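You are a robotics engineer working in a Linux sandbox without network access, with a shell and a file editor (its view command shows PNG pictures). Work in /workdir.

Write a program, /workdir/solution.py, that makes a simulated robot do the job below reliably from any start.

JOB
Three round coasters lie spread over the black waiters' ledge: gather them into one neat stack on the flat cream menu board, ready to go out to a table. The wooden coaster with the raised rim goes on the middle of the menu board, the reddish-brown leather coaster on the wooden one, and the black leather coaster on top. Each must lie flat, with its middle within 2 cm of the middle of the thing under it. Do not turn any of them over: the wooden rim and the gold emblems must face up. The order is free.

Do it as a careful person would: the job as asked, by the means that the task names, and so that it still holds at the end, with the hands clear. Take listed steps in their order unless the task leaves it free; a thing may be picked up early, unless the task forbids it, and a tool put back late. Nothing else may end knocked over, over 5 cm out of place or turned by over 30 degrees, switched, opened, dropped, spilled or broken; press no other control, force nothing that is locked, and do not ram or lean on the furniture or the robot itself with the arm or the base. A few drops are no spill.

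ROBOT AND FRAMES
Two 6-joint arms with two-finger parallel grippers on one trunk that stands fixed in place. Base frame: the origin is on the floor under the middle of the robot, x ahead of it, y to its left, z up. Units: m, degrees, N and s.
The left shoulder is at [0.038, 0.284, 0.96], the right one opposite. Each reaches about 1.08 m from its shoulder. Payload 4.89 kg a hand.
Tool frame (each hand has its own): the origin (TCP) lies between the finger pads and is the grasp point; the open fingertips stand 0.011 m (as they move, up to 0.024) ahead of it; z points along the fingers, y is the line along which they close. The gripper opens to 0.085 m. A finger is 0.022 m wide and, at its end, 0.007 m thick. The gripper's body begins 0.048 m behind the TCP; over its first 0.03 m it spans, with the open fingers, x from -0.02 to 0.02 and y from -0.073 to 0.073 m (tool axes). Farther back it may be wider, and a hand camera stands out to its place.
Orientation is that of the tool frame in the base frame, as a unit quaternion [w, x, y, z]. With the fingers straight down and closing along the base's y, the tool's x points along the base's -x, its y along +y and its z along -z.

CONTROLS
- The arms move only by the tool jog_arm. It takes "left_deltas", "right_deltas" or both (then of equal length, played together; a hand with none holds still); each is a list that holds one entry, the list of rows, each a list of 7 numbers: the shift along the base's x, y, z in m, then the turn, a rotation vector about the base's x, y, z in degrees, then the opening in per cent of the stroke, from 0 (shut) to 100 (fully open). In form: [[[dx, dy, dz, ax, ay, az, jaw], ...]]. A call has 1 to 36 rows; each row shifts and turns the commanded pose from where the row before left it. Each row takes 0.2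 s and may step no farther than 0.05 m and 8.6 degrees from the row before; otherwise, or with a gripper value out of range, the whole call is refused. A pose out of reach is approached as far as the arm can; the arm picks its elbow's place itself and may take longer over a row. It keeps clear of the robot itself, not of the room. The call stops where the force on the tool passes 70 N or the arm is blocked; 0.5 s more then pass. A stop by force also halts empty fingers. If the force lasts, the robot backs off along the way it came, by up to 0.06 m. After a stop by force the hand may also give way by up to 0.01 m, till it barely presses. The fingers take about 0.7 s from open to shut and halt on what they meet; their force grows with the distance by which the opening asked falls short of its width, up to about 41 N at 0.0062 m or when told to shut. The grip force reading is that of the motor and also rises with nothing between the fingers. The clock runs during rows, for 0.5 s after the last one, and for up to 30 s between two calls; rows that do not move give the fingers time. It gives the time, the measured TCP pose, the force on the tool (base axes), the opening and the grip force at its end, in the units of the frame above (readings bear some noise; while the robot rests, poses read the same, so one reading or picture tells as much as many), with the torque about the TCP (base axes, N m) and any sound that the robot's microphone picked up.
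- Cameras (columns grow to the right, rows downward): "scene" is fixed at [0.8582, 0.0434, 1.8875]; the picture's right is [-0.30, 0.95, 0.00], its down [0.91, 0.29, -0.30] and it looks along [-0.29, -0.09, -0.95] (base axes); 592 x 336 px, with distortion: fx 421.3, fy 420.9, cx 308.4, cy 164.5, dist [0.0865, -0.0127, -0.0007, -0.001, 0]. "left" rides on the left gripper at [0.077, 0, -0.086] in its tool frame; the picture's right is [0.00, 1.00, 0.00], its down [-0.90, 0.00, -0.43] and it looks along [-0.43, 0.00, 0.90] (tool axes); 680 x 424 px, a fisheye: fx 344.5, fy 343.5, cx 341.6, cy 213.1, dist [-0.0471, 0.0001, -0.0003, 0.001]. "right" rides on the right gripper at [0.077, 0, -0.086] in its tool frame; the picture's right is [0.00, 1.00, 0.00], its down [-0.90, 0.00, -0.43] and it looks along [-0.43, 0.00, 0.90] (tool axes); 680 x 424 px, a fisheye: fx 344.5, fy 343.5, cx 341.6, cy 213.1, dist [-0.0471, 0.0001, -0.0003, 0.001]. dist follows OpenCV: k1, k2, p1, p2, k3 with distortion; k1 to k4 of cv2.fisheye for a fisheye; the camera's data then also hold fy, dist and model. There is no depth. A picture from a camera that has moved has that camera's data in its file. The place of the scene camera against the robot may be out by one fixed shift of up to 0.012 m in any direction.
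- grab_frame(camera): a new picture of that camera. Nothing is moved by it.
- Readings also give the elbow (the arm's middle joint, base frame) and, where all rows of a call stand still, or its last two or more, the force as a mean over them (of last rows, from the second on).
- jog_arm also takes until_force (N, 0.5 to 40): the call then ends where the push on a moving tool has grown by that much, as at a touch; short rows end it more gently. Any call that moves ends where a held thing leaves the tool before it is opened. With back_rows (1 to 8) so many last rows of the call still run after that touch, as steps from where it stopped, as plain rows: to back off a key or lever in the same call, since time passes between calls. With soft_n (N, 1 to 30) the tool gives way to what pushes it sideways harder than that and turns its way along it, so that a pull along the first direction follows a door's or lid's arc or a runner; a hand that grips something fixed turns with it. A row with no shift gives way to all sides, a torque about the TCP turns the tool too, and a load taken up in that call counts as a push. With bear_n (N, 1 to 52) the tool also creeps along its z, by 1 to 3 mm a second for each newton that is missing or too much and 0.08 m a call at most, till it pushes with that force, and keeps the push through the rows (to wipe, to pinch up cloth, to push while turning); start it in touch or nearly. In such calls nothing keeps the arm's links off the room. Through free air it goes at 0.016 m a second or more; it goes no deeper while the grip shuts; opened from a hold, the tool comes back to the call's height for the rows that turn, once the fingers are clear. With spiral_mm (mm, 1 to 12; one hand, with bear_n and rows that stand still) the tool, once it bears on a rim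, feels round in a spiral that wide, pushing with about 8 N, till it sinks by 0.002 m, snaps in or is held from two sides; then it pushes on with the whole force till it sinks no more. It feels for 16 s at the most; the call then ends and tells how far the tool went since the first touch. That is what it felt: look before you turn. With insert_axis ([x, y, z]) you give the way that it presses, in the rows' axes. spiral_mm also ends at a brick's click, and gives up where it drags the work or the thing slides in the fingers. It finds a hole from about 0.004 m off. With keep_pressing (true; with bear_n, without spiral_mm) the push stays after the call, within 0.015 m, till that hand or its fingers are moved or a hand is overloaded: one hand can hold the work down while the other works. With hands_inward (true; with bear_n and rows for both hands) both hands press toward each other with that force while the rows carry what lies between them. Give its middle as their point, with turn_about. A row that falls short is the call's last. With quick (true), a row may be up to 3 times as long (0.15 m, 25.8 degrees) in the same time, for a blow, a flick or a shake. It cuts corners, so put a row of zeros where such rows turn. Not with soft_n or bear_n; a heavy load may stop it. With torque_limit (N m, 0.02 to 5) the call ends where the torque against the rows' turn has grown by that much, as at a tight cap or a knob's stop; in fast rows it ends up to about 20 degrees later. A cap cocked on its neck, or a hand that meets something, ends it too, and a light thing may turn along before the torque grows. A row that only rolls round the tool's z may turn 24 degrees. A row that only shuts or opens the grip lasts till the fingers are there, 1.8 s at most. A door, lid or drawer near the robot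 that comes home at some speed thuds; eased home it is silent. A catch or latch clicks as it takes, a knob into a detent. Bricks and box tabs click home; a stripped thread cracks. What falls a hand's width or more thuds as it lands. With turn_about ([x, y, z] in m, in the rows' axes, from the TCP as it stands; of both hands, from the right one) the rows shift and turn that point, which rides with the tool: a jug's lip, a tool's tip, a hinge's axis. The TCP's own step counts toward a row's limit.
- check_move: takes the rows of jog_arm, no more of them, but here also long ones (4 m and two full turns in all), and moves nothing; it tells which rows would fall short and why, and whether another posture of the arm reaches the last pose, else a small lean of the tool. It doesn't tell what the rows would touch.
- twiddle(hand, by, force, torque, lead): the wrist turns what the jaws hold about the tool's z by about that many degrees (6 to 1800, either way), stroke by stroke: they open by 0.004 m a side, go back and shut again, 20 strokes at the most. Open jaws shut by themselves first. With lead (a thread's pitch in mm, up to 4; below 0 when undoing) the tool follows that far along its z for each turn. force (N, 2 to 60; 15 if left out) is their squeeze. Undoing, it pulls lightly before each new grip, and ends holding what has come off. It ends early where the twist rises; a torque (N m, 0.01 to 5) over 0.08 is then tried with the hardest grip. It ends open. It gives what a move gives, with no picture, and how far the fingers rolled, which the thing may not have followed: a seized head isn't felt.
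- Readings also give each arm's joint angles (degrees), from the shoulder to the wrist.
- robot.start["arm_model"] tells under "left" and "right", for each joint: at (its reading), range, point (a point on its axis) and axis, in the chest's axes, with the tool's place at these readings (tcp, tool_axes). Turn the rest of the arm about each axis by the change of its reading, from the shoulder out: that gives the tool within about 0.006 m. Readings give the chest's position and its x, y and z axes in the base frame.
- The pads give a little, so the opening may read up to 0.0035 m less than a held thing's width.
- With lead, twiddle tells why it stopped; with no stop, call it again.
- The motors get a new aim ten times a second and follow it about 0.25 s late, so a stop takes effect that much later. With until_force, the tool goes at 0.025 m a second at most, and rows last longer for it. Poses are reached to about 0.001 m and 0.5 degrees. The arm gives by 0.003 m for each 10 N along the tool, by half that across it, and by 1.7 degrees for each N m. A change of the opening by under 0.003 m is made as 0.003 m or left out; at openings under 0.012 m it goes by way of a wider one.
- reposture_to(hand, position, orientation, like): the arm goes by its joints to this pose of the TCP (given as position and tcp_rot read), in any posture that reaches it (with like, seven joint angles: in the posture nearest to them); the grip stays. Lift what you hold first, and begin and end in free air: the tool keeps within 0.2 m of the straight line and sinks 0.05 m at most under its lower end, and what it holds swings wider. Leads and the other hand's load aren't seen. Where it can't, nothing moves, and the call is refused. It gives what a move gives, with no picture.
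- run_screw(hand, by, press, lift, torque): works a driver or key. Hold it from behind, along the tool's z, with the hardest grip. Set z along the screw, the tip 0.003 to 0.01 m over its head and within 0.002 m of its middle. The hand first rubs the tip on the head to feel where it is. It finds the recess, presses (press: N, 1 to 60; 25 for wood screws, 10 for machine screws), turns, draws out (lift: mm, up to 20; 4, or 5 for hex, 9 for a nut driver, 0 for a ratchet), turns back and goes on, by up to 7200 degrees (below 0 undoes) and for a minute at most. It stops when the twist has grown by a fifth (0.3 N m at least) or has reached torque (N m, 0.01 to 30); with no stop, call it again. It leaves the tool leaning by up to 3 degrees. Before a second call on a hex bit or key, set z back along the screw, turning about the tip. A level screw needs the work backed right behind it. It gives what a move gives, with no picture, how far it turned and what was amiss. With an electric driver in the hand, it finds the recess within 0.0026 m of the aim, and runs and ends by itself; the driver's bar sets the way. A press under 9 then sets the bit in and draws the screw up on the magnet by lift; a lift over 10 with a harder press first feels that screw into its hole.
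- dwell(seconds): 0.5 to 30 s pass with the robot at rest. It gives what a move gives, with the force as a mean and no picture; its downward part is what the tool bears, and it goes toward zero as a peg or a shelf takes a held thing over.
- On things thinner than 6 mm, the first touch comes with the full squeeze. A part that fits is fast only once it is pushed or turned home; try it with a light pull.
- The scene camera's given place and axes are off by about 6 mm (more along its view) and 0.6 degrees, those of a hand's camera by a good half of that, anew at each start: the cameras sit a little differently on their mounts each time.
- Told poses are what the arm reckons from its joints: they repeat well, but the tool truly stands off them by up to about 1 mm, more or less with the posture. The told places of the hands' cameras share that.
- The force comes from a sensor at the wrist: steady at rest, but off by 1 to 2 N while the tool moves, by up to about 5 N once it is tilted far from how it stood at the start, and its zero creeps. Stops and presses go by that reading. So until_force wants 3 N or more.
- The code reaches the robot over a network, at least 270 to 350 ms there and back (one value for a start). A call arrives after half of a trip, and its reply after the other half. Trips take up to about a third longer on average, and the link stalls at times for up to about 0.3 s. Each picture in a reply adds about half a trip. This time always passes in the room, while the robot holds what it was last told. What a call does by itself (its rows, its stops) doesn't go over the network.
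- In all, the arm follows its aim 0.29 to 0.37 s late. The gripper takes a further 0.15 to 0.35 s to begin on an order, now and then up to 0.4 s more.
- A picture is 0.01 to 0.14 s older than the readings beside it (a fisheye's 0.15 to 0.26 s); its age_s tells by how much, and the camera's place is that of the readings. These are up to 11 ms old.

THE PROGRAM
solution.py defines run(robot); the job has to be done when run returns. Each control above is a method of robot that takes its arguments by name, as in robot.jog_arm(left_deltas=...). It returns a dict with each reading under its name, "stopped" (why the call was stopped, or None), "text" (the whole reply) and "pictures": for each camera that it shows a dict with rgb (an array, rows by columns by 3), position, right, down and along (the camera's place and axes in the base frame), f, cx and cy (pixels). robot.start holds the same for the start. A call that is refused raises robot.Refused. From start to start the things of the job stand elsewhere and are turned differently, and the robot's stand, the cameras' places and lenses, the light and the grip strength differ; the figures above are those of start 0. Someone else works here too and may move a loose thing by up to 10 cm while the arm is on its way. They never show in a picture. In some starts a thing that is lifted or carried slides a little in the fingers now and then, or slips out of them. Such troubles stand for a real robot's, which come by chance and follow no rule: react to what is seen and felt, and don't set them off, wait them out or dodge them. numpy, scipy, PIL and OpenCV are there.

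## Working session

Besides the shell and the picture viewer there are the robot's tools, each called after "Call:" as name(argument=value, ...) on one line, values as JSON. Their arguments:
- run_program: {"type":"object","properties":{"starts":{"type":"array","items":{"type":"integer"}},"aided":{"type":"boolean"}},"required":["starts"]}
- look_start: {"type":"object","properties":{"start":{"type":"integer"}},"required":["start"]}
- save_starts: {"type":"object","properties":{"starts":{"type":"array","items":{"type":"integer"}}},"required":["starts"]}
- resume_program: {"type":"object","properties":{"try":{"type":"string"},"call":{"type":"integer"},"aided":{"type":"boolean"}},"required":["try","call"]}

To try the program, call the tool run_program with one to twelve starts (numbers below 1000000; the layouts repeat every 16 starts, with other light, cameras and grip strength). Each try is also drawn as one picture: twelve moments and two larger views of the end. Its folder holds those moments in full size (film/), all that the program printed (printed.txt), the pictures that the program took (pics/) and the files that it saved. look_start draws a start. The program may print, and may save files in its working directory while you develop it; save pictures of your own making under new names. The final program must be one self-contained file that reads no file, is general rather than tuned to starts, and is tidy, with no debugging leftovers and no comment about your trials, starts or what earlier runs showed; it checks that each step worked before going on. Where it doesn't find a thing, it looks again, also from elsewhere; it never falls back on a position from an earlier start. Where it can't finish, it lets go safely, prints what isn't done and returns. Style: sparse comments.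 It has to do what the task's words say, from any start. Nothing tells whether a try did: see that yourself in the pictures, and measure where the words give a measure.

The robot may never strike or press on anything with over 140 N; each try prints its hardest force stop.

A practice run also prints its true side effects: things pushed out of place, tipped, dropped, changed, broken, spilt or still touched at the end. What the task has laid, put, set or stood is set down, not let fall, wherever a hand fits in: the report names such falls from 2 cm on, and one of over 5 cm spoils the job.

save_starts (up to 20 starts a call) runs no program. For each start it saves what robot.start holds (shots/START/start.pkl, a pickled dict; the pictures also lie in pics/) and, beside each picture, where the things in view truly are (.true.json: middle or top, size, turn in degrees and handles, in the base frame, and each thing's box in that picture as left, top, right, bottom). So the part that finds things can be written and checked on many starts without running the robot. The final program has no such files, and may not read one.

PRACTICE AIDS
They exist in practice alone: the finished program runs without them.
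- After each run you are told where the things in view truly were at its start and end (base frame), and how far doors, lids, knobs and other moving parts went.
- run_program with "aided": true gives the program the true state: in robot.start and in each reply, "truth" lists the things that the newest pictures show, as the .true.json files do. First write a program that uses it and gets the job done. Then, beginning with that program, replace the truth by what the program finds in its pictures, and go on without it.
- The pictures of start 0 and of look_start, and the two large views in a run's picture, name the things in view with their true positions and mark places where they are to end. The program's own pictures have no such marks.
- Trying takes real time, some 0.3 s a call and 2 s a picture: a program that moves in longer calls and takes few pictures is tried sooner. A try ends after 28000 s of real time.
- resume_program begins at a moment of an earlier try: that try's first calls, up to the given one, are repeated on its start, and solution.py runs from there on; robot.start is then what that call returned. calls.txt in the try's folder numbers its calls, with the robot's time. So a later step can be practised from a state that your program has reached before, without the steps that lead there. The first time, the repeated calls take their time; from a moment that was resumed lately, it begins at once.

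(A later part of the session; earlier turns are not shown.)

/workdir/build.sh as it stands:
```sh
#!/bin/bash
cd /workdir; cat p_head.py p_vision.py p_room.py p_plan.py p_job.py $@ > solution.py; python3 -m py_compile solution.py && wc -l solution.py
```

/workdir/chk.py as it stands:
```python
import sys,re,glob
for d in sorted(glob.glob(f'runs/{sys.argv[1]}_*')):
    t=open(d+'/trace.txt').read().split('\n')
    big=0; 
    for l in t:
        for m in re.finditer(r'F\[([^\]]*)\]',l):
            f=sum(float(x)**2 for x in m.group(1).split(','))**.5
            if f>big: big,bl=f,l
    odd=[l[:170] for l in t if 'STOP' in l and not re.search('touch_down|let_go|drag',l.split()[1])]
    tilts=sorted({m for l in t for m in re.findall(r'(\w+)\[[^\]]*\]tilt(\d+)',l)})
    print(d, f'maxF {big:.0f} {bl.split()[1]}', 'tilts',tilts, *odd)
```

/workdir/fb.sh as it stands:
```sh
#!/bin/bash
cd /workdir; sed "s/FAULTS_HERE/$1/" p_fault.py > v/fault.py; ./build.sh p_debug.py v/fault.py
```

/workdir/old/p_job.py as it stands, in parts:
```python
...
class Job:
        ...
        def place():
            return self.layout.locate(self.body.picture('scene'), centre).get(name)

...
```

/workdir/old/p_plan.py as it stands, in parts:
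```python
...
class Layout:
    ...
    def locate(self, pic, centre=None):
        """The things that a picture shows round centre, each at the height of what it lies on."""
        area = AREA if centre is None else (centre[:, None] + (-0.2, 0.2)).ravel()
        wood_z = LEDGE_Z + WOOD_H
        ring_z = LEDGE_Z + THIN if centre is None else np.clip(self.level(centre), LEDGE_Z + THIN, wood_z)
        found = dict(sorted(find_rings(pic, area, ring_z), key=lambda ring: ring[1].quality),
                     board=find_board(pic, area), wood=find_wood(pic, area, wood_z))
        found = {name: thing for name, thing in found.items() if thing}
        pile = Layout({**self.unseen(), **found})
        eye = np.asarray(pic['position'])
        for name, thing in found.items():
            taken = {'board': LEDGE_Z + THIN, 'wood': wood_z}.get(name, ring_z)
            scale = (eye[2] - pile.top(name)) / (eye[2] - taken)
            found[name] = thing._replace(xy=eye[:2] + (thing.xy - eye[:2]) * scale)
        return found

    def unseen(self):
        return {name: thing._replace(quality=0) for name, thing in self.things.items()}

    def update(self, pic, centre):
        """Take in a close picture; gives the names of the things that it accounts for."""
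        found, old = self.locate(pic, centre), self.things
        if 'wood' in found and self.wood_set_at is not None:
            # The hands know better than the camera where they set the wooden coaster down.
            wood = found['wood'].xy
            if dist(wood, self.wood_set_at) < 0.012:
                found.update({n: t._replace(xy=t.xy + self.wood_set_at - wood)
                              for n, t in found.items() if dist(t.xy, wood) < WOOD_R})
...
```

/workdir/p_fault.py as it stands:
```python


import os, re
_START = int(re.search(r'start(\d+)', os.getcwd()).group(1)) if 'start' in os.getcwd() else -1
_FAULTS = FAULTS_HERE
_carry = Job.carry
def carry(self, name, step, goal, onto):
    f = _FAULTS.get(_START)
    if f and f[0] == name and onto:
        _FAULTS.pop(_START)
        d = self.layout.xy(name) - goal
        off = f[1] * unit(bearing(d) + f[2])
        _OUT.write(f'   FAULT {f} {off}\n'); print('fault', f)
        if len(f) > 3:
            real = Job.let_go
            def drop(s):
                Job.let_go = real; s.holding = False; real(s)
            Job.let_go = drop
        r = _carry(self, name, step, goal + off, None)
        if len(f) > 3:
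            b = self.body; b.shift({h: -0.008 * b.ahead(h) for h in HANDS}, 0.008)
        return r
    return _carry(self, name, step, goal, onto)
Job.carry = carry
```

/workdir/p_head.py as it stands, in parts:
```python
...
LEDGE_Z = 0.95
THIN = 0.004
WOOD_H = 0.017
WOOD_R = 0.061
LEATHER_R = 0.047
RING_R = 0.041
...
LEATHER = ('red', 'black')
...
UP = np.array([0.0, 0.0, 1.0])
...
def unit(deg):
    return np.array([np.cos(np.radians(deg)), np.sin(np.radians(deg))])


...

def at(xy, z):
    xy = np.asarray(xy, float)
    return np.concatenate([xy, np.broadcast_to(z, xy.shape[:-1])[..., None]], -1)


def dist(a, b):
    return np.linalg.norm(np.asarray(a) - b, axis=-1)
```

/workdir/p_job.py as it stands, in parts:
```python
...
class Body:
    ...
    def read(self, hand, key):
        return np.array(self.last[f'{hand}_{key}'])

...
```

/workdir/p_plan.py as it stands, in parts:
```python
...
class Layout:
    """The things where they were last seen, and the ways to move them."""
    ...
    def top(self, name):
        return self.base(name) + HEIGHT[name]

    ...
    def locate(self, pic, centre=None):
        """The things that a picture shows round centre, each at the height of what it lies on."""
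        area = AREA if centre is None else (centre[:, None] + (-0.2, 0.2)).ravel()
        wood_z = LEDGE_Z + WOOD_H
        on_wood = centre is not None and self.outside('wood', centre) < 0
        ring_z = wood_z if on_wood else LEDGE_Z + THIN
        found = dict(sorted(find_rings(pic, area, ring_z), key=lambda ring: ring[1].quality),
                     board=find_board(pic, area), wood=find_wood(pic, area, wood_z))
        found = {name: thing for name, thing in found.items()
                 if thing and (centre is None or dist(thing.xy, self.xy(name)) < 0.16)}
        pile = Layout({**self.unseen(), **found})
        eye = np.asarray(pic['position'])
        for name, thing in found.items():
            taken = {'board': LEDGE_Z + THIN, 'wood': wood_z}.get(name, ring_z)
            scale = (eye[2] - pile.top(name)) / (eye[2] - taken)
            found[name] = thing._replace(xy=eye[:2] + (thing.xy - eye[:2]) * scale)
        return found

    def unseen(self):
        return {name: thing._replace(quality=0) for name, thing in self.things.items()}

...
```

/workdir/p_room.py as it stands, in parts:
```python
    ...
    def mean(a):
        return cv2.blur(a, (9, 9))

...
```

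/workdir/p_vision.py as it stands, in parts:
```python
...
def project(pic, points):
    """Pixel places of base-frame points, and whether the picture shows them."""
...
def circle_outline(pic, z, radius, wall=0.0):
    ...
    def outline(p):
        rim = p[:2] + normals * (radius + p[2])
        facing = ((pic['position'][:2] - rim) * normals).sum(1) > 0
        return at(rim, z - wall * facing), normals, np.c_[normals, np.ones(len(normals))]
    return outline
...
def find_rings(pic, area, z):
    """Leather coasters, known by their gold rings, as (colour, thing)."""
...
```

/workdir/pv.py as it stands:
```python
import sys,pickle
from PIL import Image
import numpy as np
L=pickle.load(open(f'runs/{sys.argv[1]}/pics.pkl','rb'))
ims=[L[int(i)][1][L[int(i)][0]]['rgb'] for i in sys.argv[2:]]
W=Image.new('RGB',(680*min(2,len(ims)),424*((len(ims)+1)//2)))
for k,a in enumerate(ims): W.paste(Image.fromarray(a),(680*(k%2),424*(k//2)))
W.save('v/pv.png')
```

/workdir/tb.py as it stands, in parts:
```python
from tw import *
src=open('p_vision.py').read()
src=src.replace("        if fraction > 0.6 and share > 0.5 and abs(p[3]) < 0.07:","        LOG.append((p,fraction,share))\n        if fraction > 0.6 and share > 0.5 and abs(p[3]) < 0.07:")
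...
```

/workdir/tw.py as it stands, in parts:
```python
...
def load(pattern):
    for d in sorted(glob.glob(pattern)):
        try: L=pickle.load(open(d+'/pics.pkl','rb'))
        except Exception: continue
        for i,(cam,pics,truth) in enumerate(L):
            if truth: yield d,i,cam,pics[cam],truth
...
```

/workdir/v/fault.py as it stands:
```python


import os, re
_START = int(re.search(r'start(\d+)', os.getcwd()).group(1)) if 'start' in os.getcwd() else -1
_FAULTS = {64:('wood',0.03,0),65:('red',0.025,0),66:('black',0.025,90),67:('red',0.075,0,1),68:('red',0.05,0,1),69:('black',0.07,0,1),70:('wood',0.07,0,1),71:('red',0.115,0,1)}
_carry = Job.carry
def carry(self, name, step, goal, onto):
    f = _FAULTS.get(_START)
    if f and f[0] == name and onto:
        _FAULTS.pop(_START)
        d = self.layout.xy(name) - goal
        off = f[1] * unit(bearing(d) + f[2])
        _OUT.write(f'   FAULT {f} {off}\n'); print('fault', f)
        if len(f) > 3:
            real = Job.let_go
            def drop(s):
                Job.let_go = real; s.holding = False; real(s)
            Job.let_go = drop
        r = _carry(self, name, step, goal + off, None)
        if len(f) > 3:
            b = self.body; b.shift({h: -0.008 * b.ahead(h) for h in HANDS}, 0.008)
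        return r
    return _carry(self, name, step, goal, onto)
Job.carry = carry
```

```bash
cd /workdir && python3 chk.py 022; grep -n -v "truth" runs/022_start67/trace.txt | cut -c1-190 | sed -n 28,62p; grep -n -E "truth|pic[0-9]" runs/022_start67/trace.txt | cut -c1-190 | sed -n 14,34p;  grep -n -E "truth|pic[0-9]" runs/022_start67/trace.txt | tail -24 | cut -c1-190
```

```text
runs/022_start64 maxF 9 play:1008 tilts [('coas', '1')]
runs/022_start65 maxF 11 clamp:979 tilts [('wood', '1')]
runs/022_start66 maxF 9 play:1008 tilts [('coas', '1'), ('wood', '1')]
runs/022_start67 maxF 10 play:1008 tilts [('coas', '17'), ('wood', '1')]
runs/022_start68 maxF 11 clamp:979 tilts [('coas', '1'), ('wood', '1'), ('wood', '2')]
runs/022_start69 maxF 10 play:1008 tilts [('coas', '1'), ('coas', '18')]
runs/022_start70 maxF 10 clamp:979 tilts [('coas', '1'), ('coas', '3')]
runs/022_start71 maxF 9 play:1008 tilts [('coas', '1'), ('coas', '3'), ('wood', '1'), ('wood', '2')]
36:   pic7 right board[0.666,-0.008]q1.00 wood[0.813,-0.16]q0.97
37:   PLAN wood at [0.8125,-0.1601] Carry(lean=15, first_axis=np.int64(-70), last_axis=np.int64(-70))
38:64 travel:822 r [0.8397,-0.233,1.0315] F[0.6,0.8,0.9] Tz0.07 o0.0851 g0.1
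39:70 travel:822 l [0.7774,-0.0655,1.0361] F[1.4,-0.8,1.3] Tz-0.02 o0.0851 g0.0
41:   pic8 left wood[0.812,-0.163]q0.88
43:   pic9 right wood[0.812,-0.156]q0.80
44:73 clamp:961 l [0.7774,-0.0651,1.0364] F[1.2,-0.3,1.6] Tz-0.03 o0.0244 g0.0 | r [0.8398,-0.233,1.0315] F[0.7,0.2,0.9] Tz0.05 o0.0664 g0.0
45:75 clamp:962 l [0.7782,-0.0644,1.0121] F[1.6,-1.,0.8] Tz-0.03 o0.0244 g0.1 | r [0.839,-0.2322,1.0064] F[1.3,1.1,0.9] Tz0.13 o0.0664 g0.1
46:78 clamp:963 l [0.7774,-0.0645,0.9821] F[1.1,-0.7,1.6] Tz-0.01 o0.0244 g0.0 | r [0.8389,-0.2323,0.9759] F[0.8,0.7,0.8] Tz0.07 o0.0664 g0.1
47:81 clamp:970 r [0.8297,-0.207,0.9758] F[0.8,0.3,0.3] Tz0.07 o0.0664 g0.1
48:84 clamp:974 l [0.7828,-0.0792,0.9818] F[-0.5,3.1,0.5] Tz-0.08 o0.0244 g0.6
49:86 clamp:979 l [0.7832,-0.0797,0.9817] F[-2.2,7.9,0.5] Tz-0.11 o0.0244 g0.6 | r [0.8303,-0.2087,0.9767] F[5.2,-6.9,0.] Tz0.13 o0.0672 g3.0
50:88 play:1008 l [0.7833,-0.0797,0.993] F[-3.3,8.3,0.3] Tz-0.13 o0.0249 g0.8 | r [0.8305,-0.2083,0.9888] F[5.2,-7.8,-0.1] Tz0.02 o0.0675 g3.3
51:90 play:1008 l [0.7661,-0.0627,0.9939] F[-2.1,9.,0.1] Tz-0.12 o0.0249 g0.6 | r [0.8136,-0.1922,0.9882] F[4.6,-8.7,0.3] Tz0.15 o0.0655 g12.0
53:   pic10 scene red[0.463,0.136]q1.00 wood[0.785,-0.129]q0.62
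54:95 play:1008 l [0.6384,0.0605,0.994] F[1.7,-1.,0.7] Tz-0.03 o0.0244 g0.1 | r [0.6839,-0.062,0.9882] F[1.3,0.8,0.5] Tz0.09 o0.0669 g0.0
55:98 let_go:903 l [0.6395,0.0607,0.9798] F[1.3,-0.7,1.] Tz0.00 o0.0244 g0.0 | r [0.6839,-0.0619,0.9732] F[1.1,0.8,0.5] Tz0.09 o0.0669 g0.1 STOP stopped in row 10 (left hand): the force on t
56:100 let_go:907 l [0.6361,0.0695,0.9817] F[1.2,-0.8,1.4] Tz-0.03 o0.0244 g0.1 | r [0.6877,-0.0717,0.9756] F[0.9,1.3,0.2] Tz0.09 o0.0669 g0.0
57:102 let_go:908 l [0.6358,0.0698,1.0304] F[1.2,-0.6,1.3] Tz-0.03 o0.0244 g0.1 | r [0.6874,-0.0711,1.0299] F[1.1,0.7,0.1] Tz0.08 o0.0669 g0.0
58:104 let_go:909 l [0.6359,0.0699,1.0302] F[0.9,-1.,1.] Tz-0.02 o0.0848 g0.0 | r [0.6875,-0.0711,1.0298] F[0.9,0.7,0.2] Tz0.07 o0.0851 g0.1
59:109 travel:822 r [0.45,-0.4495,1.2204] F[-0.1,-0.3,0.5] Tz0.00 o0.0851 g0.1
60:112 travel:822 l [0.6215,0.0252,1.1338] F[0.2,0.,0.4] Tz-0.01 o0.0848 g0.1
62:   pic11 left board[0.664,-0.005]q1.00
64:   pic12 scene 
66:   pic13 left board[0.664,-0.005]q1.00
67:116 travel:822 l [0.6105,-0.0053,1.1338] F[0.1,-0.1,0.] Tz0.00 o0.0848 g0.2
69:   pic14 left red[0.472,0.131]q0.55 board[0.665,-0.005]q0.96
70:121 travel:822 l [0.4504,0.4499,1.2202] F[0.2,-0.1,0.3] Tz0.01 o0.0848 g0.1
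72:   pic15 scene black[0.676,0.245]q1.00 red[0.463,0.136]q1.00 board[0.656,0.002]q1.00 wood[0.782,-0.13]q0.91
73:126 travel:822 r [0.7303,-0.1177,1.1327] F[-0.5,-0.3,0.1] Tz0.02 o0.0851 g0.1
75:   pic16 right board[0.665,-0.009]q0.68 wood[0.792,-0.139]q0.96
76:   PLAN wood at [0.792,-0.1391] Carry(lean=15, first_axis=np.int64(-70), last_axis=np.int64(-70))
77:133 travel:822 r [0.8189,-0.2126,1.0319] F[1.,0.9,0.4] Tz0.09 o0.0851 g0.0
78:138 travel:822 l [0.7574,-0.0439,1.0376] F[1.5,-0.6,0.8] Tz-0.04 o0.0848 g0.1
80:   pic17 left board[0.664,-0.007]q0.57 wood[0.792,-0.14]q0.88
40:   truth wood[0.812,-0.158,0.958] menu[0.665,-0.004,0.952] coas[0.472,0.132,0.952] coas[0.686,0.239,0.952]
41:   pic8 left wood[0.812,-0.163]q0.88
42:   truth wood[0.812,-0.158,0.958] menu[0.665,-0.004,0.952] coas[0.472,0.132,0.952] coas[0.686,0.239,0.952]
43:   pic9 right wood[0.812,-0.156]q0.80
52:   truth wood[0.791,-0.135,0.965]tilt1 menu[0.665,-0.004,0.952] coas[0.472,0.132,0.952] coas[0.686,0.239,0.952]
53:   pic10 scene red[0.463,0.136]q1.00 wood[0.785,-0.129]q0.62
61:   truth wood[0.792,-0.136,0.958] menu[0.665,-0.004,0.952] coas[0.472,0.132,0.952] coas[0.686,0.239,0.952]
62:   pic11 left board[0.664,-0.005]q1.00
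63:   truth wood[0.792,-0.136,0.958] menu[0.665,-0.004,0.952] coas[0.472,0.132,0.952] coas[0.686,0.239,0.952]
64:   pic12 scene 
65:   truth wood[0.792,-0.136,0.958] menu[0.665,-0.004,0.952] coas[0.472,0.132,0.952] coas[0.686,0.239,0.952]
66:   pic13 left board[0.664,-0.005]q1.00
68:   truth wood[0.792,-0.136,0.958] menu[0.665,-0.004,0.952] coas[0.472,0.132,0.952] coas[0.686,0.239,0.952]
69:   pic14 left red[0.472,0.131]q0.55 board[0.665,-0.005]q0.96
71:   truth wood[0.792,-0.136,0.958] menu[0.665,-0.004,0.952] coas[0.472,0.132,0.952] coas[0.686,0.239,0.952]
72:   pic15 scene black[0.676,0.245]q1.00 red[0.463,0.136]q1.00 board[0.656,0.002]q1.00 wood[0.782,-0.13]q0.91
74:   truth wood[0.792,-0.136,0.958] menu[0.665,-0.004,0.952] coas[0.472,0.132,0.952] coas[0.686,0.239,0.952]
75:   pic16 right board[0.665,-0.009]q0.68 wood[0.792,-0.139]q0.96
79:   truth wood[0.792,-0.136,0.958] menu[0.665,-0.004,0.952] coas[0.472,0.132,0.952] coas[0.686,0.239,0.952]
80:   pic17 left board[0.664,-0.007]q0.57 wood[0.792,-0.14]q0.88
81:   truth wood[0.792,-0.136,0.958] menu[0.665,-0.004,0.952] coas[0.472,0.132,0.952] coas[0.686,0.239,0.952]
132:   truth wood[0.665,-0.002,0.962] menu[0.665,-0.004,0.952] coas[0.534,0.13,0.952] coas[0.686,0.239,0.952]
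133:   pic27 right red[0.536,0.129]q1.00 wood[0.664,-0.004]q0.53
152:   truth wood[0.665,-0.002,0.962] menu[0.665,-0.004,0.952] coas[0.602,0.055,0.965]tilt17 coas[0.686,0.239,0.952]
153:   pic28 left red[0.604,0.052]q1.00 board[0.664,-0.005]q0.61 wood[0.664,-0.003]q0.74
154:   truth wood[0.665,-0.002,0.962] menu[0.665,-0.004,0.952] coas[0.602,0.055,0.965]tilt17 coas[0.686,0.239,0.952]
155:   pic29 scene 
157:   truth wood[0.665,-0.002,0.962] menu[0.665,-0.004,0.952] coas[0.602,0.055,0.965]tilt17 coas[0.686,0.239,0.952]
158:   pic30 left black[0.685,0.238]q1.00 wood[0.665,-0.003]q0.64
160:   truth wood[0.665,-0.002,0.962] menu[0.665,-0.004,0.952] coas[0.602,0.055,0.965]tilt17 coas[0.686,0.239,0.952]
161:   pic31 left wood[0.666,-0.002]q0.44
163:   truth wood[0.665,-0.002,0.962] menu[0.665,-0.004,0.952] coas[0.602,0.055,0.965]tilt17 coas[0.686,0.239,0.952]
164:   pic32 scene black[0.676,0.245]q1.00 wood[0.656,0.005]q0.57
166:   truth wood[0.665,-0.002,0.962] menu[0.665,-0.004,0.952] coas[0.602,0.055,0.965]tilt17 coas[0.686,0.239,0.952]
167:   pic33 left black[0.685,0.238]q0.97 wood[0.665,-0.003]q0.39
170:   truth wood[0.665,-0.002,0.962] menu[0.665,-0.004,0.952] coas[0.602,0.055,0.965]tilt17 coas[0.686,0.239,0.952]
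171:   pic34 right black[0.687,0.235]q1.00
174:   truth wood[0.665,-0.002,0.962] menu[0.665,-0.004,0.952] coas[0.602,0.055,0.965]tilt17 coas[0.686,0.239,0.952]
175:   pic35 left wood[0.662,-0.002]q0.49
177:   truth wood[0.665,-0.002,0.962] menu[0.665,-0.004,0.952] coas[0.602,0.055,0.965]tilt17 coas[0.686,0.239,0.952]
178:   pic36 left black[0.685,0.237]q1.00 wood[0.666,-0.006]q0.38
181:   truth wood[0.665,-0.002,0.962] menu[0.665,-0.004,0.952] coas[0.602,0.055,0.965]tilt17 coas[0.686,0.239,0.952]
182:   pic37 right black[0.687,0.237]q0.95 wood[0.668,-0.001]q0.66
184:   truth wood[0.665,-0.002,0.962] menu[0.665,-0.004,0.952] coas[0.602,0.055,0.965]tilt17 coas[0.686,0.239,0.952]
185:   pic38 right black[0.688,0.238]q0.70 wood[0.668,-0.003]q0.49
```

```bash
cd /workdir && grep -n -E "truth|pic[0-9]" runs/022_start69/trace.txt | tail -22 | cut -c1-190
```

```text
109:   truth wood[0.666,0.039,0.962] menu[0.668,0.039,0.952] coas[0.665,0.041,0.973] coas[0.706,0.223,0.952]
110:   pic22 left black[0.707,0.225]q1.00
111:   truth wood[0.666,0.039,0.962] menu[0.668,0.039,0.952] coas[0.665,0.041,0.973] coas[0.706,0.223,0.952]
112:   pic23 right black[0.704,0.224]q1.00 wood[0.664,0.039]q0.30
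131:   truth wood[0.666,0.039,0.962] menu[0.668,0.039,0.952] coas[0.665,0.04,0.973] coas[0.682,0.12,0.966]tilt18
132:   pic24 left red[0.664,0.042]q0.90 board[0.667,0.041]q0.65 wood[0.664,0.04]q0.64
133:   truth wood[0.666,0.039,0.962] menu[0.668,0.039,0.952] coas[0.665,0.04,0.973] coas[0.682,0.12,0.966]tilt18
134:   pic25 scene red[0.659,0.045]q0.88 black[0.675,0.125]q0.92 wood[0.66,0.044]q0.60
136:   truth wood[0.666,0.039,0.962] menu[0.668,0.039,0.952] coas[0.665,0.04,0.973] coas[0.682,0.12,0.966]tilt18
137:   pic26 left red[0.664,0.042]q0.82
139:   truth wood[0.666,0.039,0.962] menu[0.668,0.039,0.952] coas[0.665,0.04,0.973] coas[0.682,0.12,0.966]tilt18
140:   pic27 left red[0.664,0.039]q0.89 board[0.667,0.038]q0.52 wood[0.665,0.038]q0.64
142:   truth wood[0.666,0.039,0.962] menu[0.668,0.039,0.952] coas[0.665,0.04,0.973] coas[0.682,0.12,0.966]tilt18
143:   pic28 scene black[0.675,0.124]q0.91 red[0.659,0.045]q0.93 board[0.662,0.043]q0.68 wood[0.66,0.043]q0.73
145:   truth wood[0.666,0.039,0.962] menu[0.668,0.039,0.952] coas[0.665,0.04,0.973] coas[0.682,0.12,0.966]tilt18
146:   pic29 left red[0.664,0.043]q0.78 board[0.667,0.042]q0.64 wood[0.662,0.043]q0.30
148:   truth wood[0.666,0.039,0.962] menu[0.668,0.039,0.952] coas[0.665,0.04,0.973] coas[0.682,0.12,0.966]tilt18
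149:   pic30 left red[0.665,0.038]q0.91 board[0.668,0.036]q0.66 wood[0.666,0.037]q0.74
151:   truth wood[0.666,0.039,0.962] menu[0.668,0.039,0.952] coas[0.665,0.04,0.973] coas[0.682,0.12,0.966]tilt18
152:   pic31 scene black[0.675,0.125]q0.91 red[0.659,0.045]q0.93 board[0.662,0.043]q0.68 wood[0.66,0.043]q0.68
154:   truth wood[0.666,0.039,0.962] menu[0.668,0.039,0.952] coas[0.665,0.04,0.973] coas[0.682,0.12,0.966]tilt18
155:   pic32 left red[0.663,0.041]q0.75
```

```bash
cd /workdir && python3 - <<'EOF'
s=open('p_head.py').read()
s=s.replace('''def at(xy, z):
    xy = np.asarray(xy, float)
    return np.concatenate([xy, np.broadcast_to(z, xy.shape[:-1])[..., None]], -1)
''','''def at(xy, z):
    """Points at height z, which may be a function of the place."""
    xy = np.asarray(xy, float)
    z = np.broadcast_to(z(xy) if callable(z) else z, xy.shape[:-1])
    return np.concatenate([xy, z[..., None]], -1)
''')
open('p_head.py','w').write(s)
s=open('p_vision.py').read()
s=s.replace("return at(rim, z - wall * facing), normals,","return at(rim, z) - np.outer(wall * facing, UP), normals,")
open('p_vision.py','w').write(s)
s=open('p_plan.py').read()
old=s[s.index("        found = {name: thing for name, thing in found.items()\n"):s.index("    def unseen(")]
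new='''        found = {name: thing for name, thing in found.items() if thing}
        pile = Layout({**self.unseen(), **found})
        eye = np.asarray(pic['position'])
        for name, thing in found.items():
            taken = {'board': LEDGE_Z + THIN, 'wood': wood_z}.get(name, ring_z)
            scale = (eye[2] - pile.top(name)) / (eye[2] - taken)
            found[name] = thing._replace(xy=eye[:2] + (thing.xy - eye[:2]) * scale)
        if self.wood_set_at is not None and not found.keys() >= set(LEATHER):
            found = {**self.leaning(pic, found.get('wood', self.things['wood']).xy), **found}
        return {name: thing for name, thing in found.items()
                if centre is None or dist(thing.xy, self.xy(name)) < 0.16}

    def leaning(self, pic, wood):
        """Leather coasters that have slid off the wooden one and lean on its rim."""
        def slope(xy):
            return LEDGE_Z + WOOD_H + 2 * THIN - 0.3 * (dist(xy, wood) - WOOD_R)
        rings = find_rings(pic, (wood[:, None] + (-0.16, 0.16)).ravel(), slope)
        return {name: thing for name, thing in rings if 0 < dist(thing.xy, wood) - WOOD_R < LEATHER_R}

'''
s=s.replace(old,new)
open('p_plan.py','w').write(s)
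EOF
cat > tl.py <<'EOF'
from tw import *
for d,i,cam,pic,truth in load('runs/022_start6[79]'):
    t=[t for t in truth if t['name']=='coaster' and t['tilt']>10]
    if not t: continue
    w=np.array([t for t in truth if t['name']=='wooden coaster'][0]['centre'][:2]); c=np.array(t[0]['centre'])
    vis=project(pic,at(c[:2]+unit(np.arange(0,360,10)).T*RING_R,c[2]))[2].mean()
    f=Layout({}).leaning(pic,w)
    print(d[5:],i,cam,round(vis,2),{n:((t.xy-c[:2]).round(3),round(t.quality,2)) for n,t in f.items()})
EOF
python3 tl.py; python3 pv.py 022_start69 24 26 29 30
```

```text
022_start67 28 left 1.0 {'red': (array([-0.001, -0.001]), np.float64(1.0))}
022_start67 29 scene 1.0 {}
022_start67 30 left 1.0 {'red': (array([-0.001, -0.001]), np.float64(0.9))}
022_start67 31 left 1.0 {'red': (array([-0.,  0.]), np.float64(1.0))}
022_start67 32 scene 1.0 {}
022_start67 33 left 1.0 {'red': (array([-0.001, -0.001]), np.float64(0.9))}
022_start67 34 right 1.0 {'red': (array([ 0.001, -0.003]), np.float64(0.98))}
022_start67 35 left 1.0 {'red': (array([-0.,  0.]), np.float64(0.78))}
022_start67 36 left 1.0 {'red': (array([-0.001, -0.001]), np.float64(0.72))}
022_start67 37 right 1.0 {'red': (array([ 0.003, -0.002]), np.float64(0.82))}
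022_start67 38 right 1.0 {'red': (array([ 0.002, -0.001]), np.float64(0.98))}
022_start69 24 left 1.0 {'black': (array([-0.   ,  0.003]), np.float64(0.87))}
022_start69 25 scene 1.0 {'black': (array([-0.005,  0.005]), np.float64(0.94))}
022_start69 26 left 1.0 {'black': (array([-0.001,  0.002]), np.float64(0.88))}
022_start69 27 left 1.0 {'black': (array([-0.001,  0.   ]), np.float64(0.86))}
022_start69 28 scene 1.0 {'black': (array([-0.005,  0.005]), np.float64(0.92))}
022_start69 29 left 1.0 {'black': (array([-0.   ,  0.003]), np.float64(0.86))}
022_start69 30 left 1.0 {'black': (array([ 0.001, -0.001]), np.float64(0.86))}
022_start69 31 scene 1.0 {'black': (array([-0.005,  0.005]), np.float64(0.92))}
022_start69 32 left 1.0 {'black': (array([-0.001,  0.002]), np.float64(0.85))}
```

View /workdir/v/pv.png

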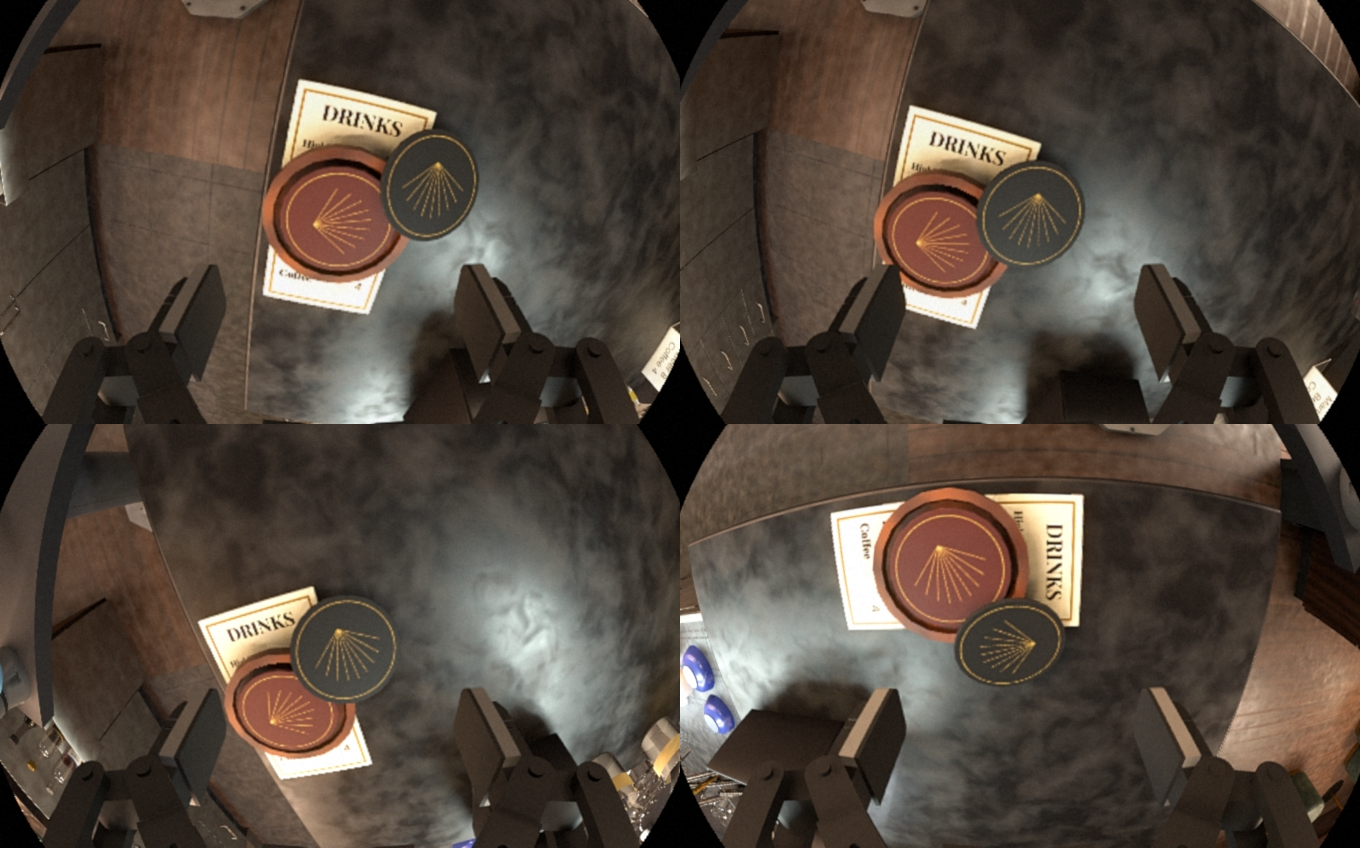

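```bash
cd /workdir && python3 - <<'EOF'
s=open('p_fault.py').read()
s=s.replace("        d = self.layout.xy(name) - goal\n","        if len(f) > 4: goal = self.layout.xy(f[4])\n        d = self.layout.xy(name) - goal\n")
open('p_fault.py','w').write(s)
EOF
./fb.sh "{67:('red',0.075,0,1),69:('black',0.07,0,1),72:('black',0.09,40,1),73:('red',0.065,-50,1),74:('red',0.04,0,1,'black'),75:('wood',0.07,0,1,'black'),76:('black',0.045,0,1),77:('red',0.08,0,1,'black')}"
```

```text
1125 solution.py
```

Call:
run_program(starts=[67,69,72,73,74,75,76,77], aided=true)

```text
start 67: the program ran to its end; ended at 488 s after 207 calls; force stops 0; side effects: none; picture: runs/023_start67/film.png
truly, at the start (base frame, m): wooden coaster middle [0.846, -0.158, 0.958], turned -36.0 degrees; menu board middle [0.665, -0.004, 0.952], turned -128.0 degrees; coaster middle [0.472, 0.132, 0.952], turned 73.0 degrees; coaster middle [0.686, 0.239, 0.952], turned 34.0 degrees
truly, at the end (base frame, m): wooden coaster middle [0.715, 0.048, 0.962], turned -45.0 degrees; menu board middle [0.712, 0.047, 0.952], turned -128.0 degrees; coaster middle [0.713, 0.048, 0.973], turned 71.0 degrees; coaster middle [0.712, 0.047, 0.977], turned 33.0 degrees
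fault ('red', 0.075, 0, 1)
Done: the wooden coaster on the menu board.
Done: the reddish-brown coaster on the wooden coaster.
Done: the black coaster on the reddish-brown coaster.

start 69: the program ran to its end; ended at 467 s after 191 calls; force stops 0; side effects: none; picture: runs/023_start69/film.png
truly, at the start (base frame, m): wooden coaster middle [0.811, -0.121, 0.958], turned -106.0 degrees; menu board middle [0.668, 0.039, 0.952], turned 45.0 degrees; coaster middle [0.747, 0.177, 0.952], turned -26.0 degrees; coaster middle [0.78, 0.322, 0.952], turned -128.0 degrees
truly, at the end (base frame, m): wooden coaster middle [0.666, 0.039, 0.962], turned -103.0 degrees; menu board middle [0.668, 0.039, 0.952], turned 45.0 degrees; coaster middle [0.666, 0.04, 0.973], turned -25.0 degrees; coaster middle [0.667, 0.043, 0.977], turned -130.0 degrees
fault ('black', 0.07, 0, 1)
black coaster: it is no longer where it was; looking again
Done: the wooden coaster on the menu board.
Done: the reddish-brown coaster on the wooden coaster.
Done: the black coaster on the reddish-brown coaster.

start 72: the program ran to its end; ended at 408 s after 182 calls; force stops 0; side effects: none; picture: runs/023_start72/film.png
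truly, at the start (base frame, m): wooden coaster middle [0.839, -0.245, 0.958], turned -40.0 degrees; menu board middle [0.692, 0.026, 0.952], turned -172.0 degrees; coaster middle [0.486, 0.159, 0.952], turned -90.0 degrees; coaster middle [0.675, 0.349, 0.952], turned -36.0 degrees
truly, at the end (base frame, m): wooden coaster middle [0.689, 0.025, 0.962], turned -55.0 degrees; menu board middle [0.692, 0.026, 0.952], turned -172.0 degrees; coaster middle [0.687, 0.029, 0.973], turned -90.0 degrees; coaster middle [0.685, 0.032, 0.977], turned -35.0 degrees
fault ('black', 0.09, 40, 1)
Done: the wooden coaster on the menu board.
Done: the reddish-brown coaster on the wooden coaster.
Done: the black coaster on the reddish-brown coaster.

start 73: the program ran to its end; ended at 461 s after 205 calls; force stops 0; side effects: none; picture: runs/023_start73/film.png
truly, at the start (base frame, m): wooden coaster middle [0.846, -0.204, 0.958], turned -35.0 degrees; menu board middle [0.7, 0.081, 0.952], turned -31.0 degrees; coaster middle [0.482, 0.132, 0.952], turned 163.0 degrees; coaster middle [0.658, 0.348, 0.952], turned -47.0 degrees; steel straw middle [0.945, -0.04, 1.047], turned -18.0 degrees
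truly, at the end (base frame, m): wooden coaster middle [0.696, 0.083, 0.962], turned -46.0 degrees; menu board middle [0.7, 0.081, 0.952], turned -31.0 degrees; coaster middle [0.695, 0.084, 0.973], turned 159.0 degrees; coaster middle [0.696, 0.085, 0.977], turned -47.0 degrees
wooden coaster: its top is not felt where it should be; looking again
fault ('red', 0.065, -50, 1)
reddish-brown coaster: it is no longer where it was; looking again
Done: the wooden coaster on the menu board.
Done: the reddish-brown coaster on the wooden coaster.
Done: the black coaster on the reddish-brown coaster.

start 74: the program crashed; ended at 436 s after 186 calls; force stops 0; side effects: spare coaster8 is still touched; picture: runs/023_start74/film.png
truly, at the start (base frame, m): wooden coaster middle [0.819, -0.139, 0.958], turned 73.0 degrees; menu board middle [0.644, 0.009, 0.952], turned 76.0 degrees; coaster middle [0.568, 0.248, 0.952], turned -121.0 degrees; coaster middle [0.715, 0.192, 0.952], turned -128.0 degrees; steel straw middle [0.882, 0.023, 1.047], turned -18.0 degrees
truly, at the end (base frame, m): wooden coaster middle [0.645, 0.009, 0.962], turned 74.0 degrees; menu board middle [0.644, 0.009, 0.952], turned 76.0 degrees; coaster middle [0.643, 0.011, 0.981], turned -126.0 degrees; coaster middle [0.715, 0.192, 0.952], turned -128.0 degrees; steel straw middle [0.882, 0.023, 1.047], turned -18.0 degrees; steel straw middle [0.895, 0.044, 1.035], turned -50.0 degrees; steel straw middle [0.89, 0.107, 1.051], turned -42.0 degrees; steel straw middle [0.902, 0.123, 1.059], turned -46.0 degrees; straw box middle [0.922, 0.038, 1.012], turned -45.0 degrees; steel straw middle [0.935, -0.032, 1.047], turned -140.0 degrees; steel straw middle [0.957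, 0.027, 1.036], turned -37.0 degrees; steel straw middle [0.952, -0.01, 1.039], turned -9.0 degrees; steel straw middle [0.96, 0.038, 1.038], turned -11.0 degrees; steel straw middle [0.946, -0.043, 1.06], turned -41.0 degrees; steel straw middle [0.994, 0.005, 1.059], turned -45.0 degrees; napkin bundle middle [1.072, 0.122, 1.02], turned -5.0 degrees
wooden coaster: it is no longer where it was; looking again
fault ('red', 0.04, 0, 1, 'black')
reddish-brown coaster: it is not between the hands; looking again
Traceback (most recent call last):
  File "solution.py", line 1098, in run
    try: _run(robot)
         ~~~~^^^^^^^
  File "solution.py", line 1054, in run
    job.work()
    ~~~~~~~~^^
  File "solution.py", line 774, in work
    self.advance(name)
    ~~~~~~~~~~~~^^^^^^
  File "solution.py", line 804, in advance
    return self.transfer(name, UNDER[name])
           ~~~~~~~~~~~~~^^^^^^^^^^^^^^^^^^^
  File "solution.py", line 817, in transfer
    return self.carry(name, step, goal, onto)
           ~~~~~~~~~~^^^^^^^^^^^^^^^^^^^^^^^^
  File "solution.py", line 1124, in carry
    return _carry(self, name, step, goal, onto)
  File "solution.py", line 1043, in carry
    if moved.any() and layout.grip_slack(name, target, last_axis, lean) < 0.002:
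                       ~~~~~~~~~~~~~~~~~^^^^^^^^^^^^^^^^^^^^^^^^^^^^^^^
  File "solution.py", line 582, in grip_slack
    return np.min([self.room.gap(at(xy, LEDGE_Z + 0.02)) - RADIUS[name],
                   ~~~~~~~~~~~~~^^^^^^^^^^^^^^^^^^^^^^^^
  File "solution.py", line 335, in gap
    return ndimage.map_coordinates(self.field, cells, order=1, mode='nearest')
           ~~~~~~~~~~~~~~~~~~~~~~~^^^^^^^^^^^^^^^^^^^^^^^^^^^^^^^^^^^^^^^^^^^^
RuntimeError: input and output rank must be > 0

start 75: the program ran to its end; ended at 174 s after 73 calls; force stops 0; side effects: none; picture: runs/023_start75/film.png
truly, at the start (base frame, m): wooden coaster middle [0.822, -0.189, 0.958], turned -25.0 degrees; menu board middle [0.597, -0.031, 0.952], turned 45.0 degrees; coaster middle [0.479, 0.086, 0.952], turned 60.0 degrees; coaster middle [0.624, 0.129, 0.952], turned 131.0 degrees
truly, at the end (base frame, m): wooden coaster middle [0.654, 0.068, 0.962], turned -20.0 degrees; menu board middle [0.597, -0.031, 0.952], turned 45.0 degrees; coaster middle [0.479, 0.086, 0.952], turned 60.0 degrees; coaster middle [0.624, 0.129, 0.952], turned 130.0 degrees
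fault ('wood', 0.07, 0, 1, 'black')
Giving up: the black coaster is nowhere to be seen.
NOT done: the wooden coaster on the menu board.
NOT done: the reddish-brown coaster on the wooden coaster.
NOT done: the black coaster on the reddish-brown coaster.

start 76: the program ran to its end; ended at 441 s after 185 calls; force stops 0; side effects: none; picture: runs/023_start76/film.png
truly, at the start (base frame, m): wooden coaster middle [0.827, -0.29, 0.958], turned -41.0 degrees; menu board middle [0.711, -0.023, 0.952], turned -74.0 degrees; coaster middle [0.628, 0.13, 0.952], turned 72.0 degrees; coaster middle [0.689, 0.344, 0.952], turned -50.0 degrees; steel straw middle [0.921, -0.129, 1.047], turned -18.0 degrees; steel straw middle [0.933, -0.108, 1.035], turned -50.0 degrees; steel straw middle [0.929, -0.045, 1.051], turned -42.0 degrees
truly, at the end (base frame, m): wooden coaster middle [0.714, -0.027, 0.962], turned -35.0 degrees; menu board middle [0.711, -0.023, 0.952], turned -74.0 degrees; coaster middle [0.711, -0.027, 0.973], turned 73.0 degrees; coaster middle [0.712, -0.027, 0.977], turned -41.0 degrees
wooden coaster: it slipped from between the hands; looking again
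fault ('black', 0.045, 0, 1)
Done: the wooden coaster on the menu board.
Done: the reddish-brown coaster on the wooden coaster.
Done: the black coaster on the reddish-brown coaster.

start 77: the program ran to its end; ended at 395 s after 163 calls; force stops 0; side effects: none; picture: runs/023_start77/film.png
truly, at the start (base frame, m): wooden coaster middle [0.882, -0.227, 0.958], turned 100.0 degrees; menu board middle [0.655, 0.007, 0.952], turned -101.0 degrees; coaster middle [0.509, 0.127, 0.952], turned 118.0 degrees; coaster middle [0.745, 0.2, 0.952], turned -14.0 degrees
truly, at the end (base frame, m): wooden coaster middle [0.65, 0.003, 0.962], turned 98.0 degrees; menu board middle [0.655, 0.007, 0.952], turned -101.0 degrees; coaster middle [0.65, 0.004, 0.973], turned 120.0 degrees; coaster middle [0.649, 0.008, 0.977], turned -12.0 degrees
fault ('red', 0.08, 0, 1, 'black')
Done: the wooden coaster on the menu board.
Done: the reddish-brown coaster on the wooden coaster.
Done: the black coaster on the reddish-brown coaster.
```

```bash
cd /workdir; python3 chk.py 023; echo; grep -n -E "truth|pic[0-9]|PLAN|FAULT" runs/023_start67/trace.txt | cut -c1-170 | awk '!/truth/ || $0 !~ prev {print} /truth/ {prev=$0; sub(/^[0-9]+:/,"",prev); gsub(/[][]/,".",prev)}' | sed -n 1,45p
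```

```text
runs/023_start67 maxF 10 clamp:990 tilts [('coas', '1'), ('coas', '13'), ('wood', '1'), ('wood', '3')]
runs/023_start69 maxF 10 play:1019 tilts [('coas', '1'), ('coas', '16'), ('coas', '19'), ('wood', '1')]
runs/023_start72 maxF 12 clamp:990 tilts [('coas', '13'), ('wood', '1')]
runs/023_start73 maxF 9 play:1019 tilts [('coas', '1'), ('coas', '15'), ('wood', '1')]
runs/023_start74 maxF 11 play:1019 tilts [('coas', '1'), ('coas', '4'), ('wood', '1')]
runs/023_start75 maxF 11 clamp:990 tilts [('wood', '4')]
runs/023_start76 maxF 11 play:1019 tilts [('coas', '1'), ('coas', '16'), ('wood', '1')] 93 play:1019 l [0.7439,-0.129,0.989] F[-1.5,1.6,-0.6] Tz0.05 o0.024 g0.1 | r [0.7691,-0.2652,0.9846] F[1.2,-1.7,-0.5] Tz-0.05 o0.0664 g0.5 STOP stopped in row 4 (right ha
runs/023_start77 maxF 10 play:1019 tilts [('wood', '1')]

14:   pic3 left board[0.664,-0.006]q1.00 wood[0.847,-0.161]q0.58
16:   pic4 scene wood[0.836,-0.151]q0.92
20:   pic5 right board[0.667,-0.009]q0.88 wood[0.847,-0.161]q0.94
21:   PLAN wood at [0.8466,-0.1605] Drag(name='wood', spot=array([ 0.824, -0.16 ]), hand='right', heading=20)
24:   pic6 right wood[0.847,-0.16]q0.89
35:   truth wood[0.824,-0.158,0.958] menu[0.665,-0.004,0.952] coas[0.472,0.132,0.952] coas[0.686,0.239,0.952]
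36:   pic7 right board[0.667,-0.009]q1.00 wood[0.825,-0.16]q0.96
37:   PLAN wood at [0.8249,-0.1598] Carry(lean=15, first_axis=np.int64(-60), last_axis=np.int64(-60))
41:   pic8 left wood[0.825,-0.161]q0.97
43:   pic9 right wood[0.823,-0.154]q0.76
52:   truth wood[0.794,-0.125,0.97] menu[0.712,0.047,0.952] coas[0.472,0.132,0.952] coas[0.686,0.239,0.952]
53:   pic10 scene red[0.463,0.136]q1.00 wood[0.787,-0.119]q0.71
55:   truth wood[0.665,-0.006,0.97]tilt1 menu[0.712,0.047,0.952] coas[0.472,0.132,0.952] coas[0.686,0.239,0.952]
56:   pic11 scene wood[0.656,-0.002]q0.66
63:   truth wood[0.662,-0.008,0.962]tilt3 menu[0.712,0.047,0.952] coas[0.472,0.132,0.952] coas[0.686,0.239,0.952]
64:   pic12 left board[0.711,0.046]q0.66 wood[0.663,-0.011]q0.95
67:   pic13 left black[0.685,0.238]q1.00 board[0.712,0.047]q0.77 wood[0.662,-0.01]q0.94
69:   pic14 scene 
72:   pic15 left board[0.712,0.046]q0.66 wood[0.663,-0.011]q0.94
73:   PLAN wood at [0.664,-0.0054] Carry(lean=15, first_axis=np.int64(-90), last_axis=np.int64(-90))
77:   pic16 left red[0.469,0.128]q0.66 board[0.712,0.044]q0.65 wood[0.66,-0.017]q0.56
79:   pic17 right board[0.713,0.048]q0.55
87:   truth wood[0.665,0.005,0.974]tilt3 menu[0.712,0.047,0.952] coas[0.472,0.132,0.952] coas[0.686,0.239,0.952]
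88:   pic18 scene wood[0.657,0.009]q0.64
90:   truth wood[0.715,0.047,0.974]tilt3 menu[0.712,0.047,0.952] coas[0.472,0.132,0.952] coas[0.686,0.239,0.952]
91:   pic19 scene wood[0.709,0.053]q0.62
98:   truth wood[0.715,0.048,0.962] menu[0.712,0.047,0.952] coas[0.472,0.132,0.952] coas[0.686,0.239,0.952]
99:   pic20 left black[0.685,0.238]q1.00 board[0.712,0.045]q0.81 wood[0.715,0.047]q0.89
101:   pic21 scene 
104:   pic22 left red[0.472,0.13]q1.00
105:   PLAN red at [0.4723,0.13] Drag(name='red', spot=array([0.536, 0.104]), hand='right', heading=20)
109:   pic23 right red[0.474,0.129]q1.00
121:   truth wood[0.715,0.048,0.962] menu[0.712,0.047,0.952] coas[0.534,0.106,0.952] coas[0.686,0.239,0.952]
122:   pic24 left black[0.685,0.239]q0.64 red[0.534,0.105]q1.00 board[0.714,0.046]q0.52 wood[0.715,0.048]q0.66
123:   PLAN red at [0.5342,0.105] Carry(lean=1, first_axis=np.int64(-90), last_axis=np.int64(-90))
127:   pic25 left red[0.533,0.103]q1.00 black[0.686,0.237]q1.00
129:   pic26 right red[0.536,0.107]q1.00 wood[0.718,0.05]q0.61
139:   FAULT ('red', 0.075, 0, 1) [-0.07152956  0.02255043]
148:   truth wood[0.715,0.048,0.962] menu[0.712,0.047,0.952] coas[0.617,0.083,0.963]tilt13 coas[0.686,0.239,0.952]
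149:   pic27 left black[0.685,0.238]q1.00 red[0.619,0.08]q1.00 wood[0.715,0.047]q0.76
152:   pic28 left black[0.685,0.238]q1.00 red[0.619,0.083]q1.00 board[0.712,0.047]q0.59 wood[0.714,0.048]q0.74
154:   pic29 scene 
157:   pic30 left black[0.685,0.238]q1.00 red[0.621,0.079]q1.00 wood[0.715,0.047]q0.70
158:   PLAN red at [0.6206,0.0794] Drag(name='red', spot=array([0.56, 0.14]), hand='right', heading=20)
162:   pic31 right red[0.62,0.081]q0.84
```

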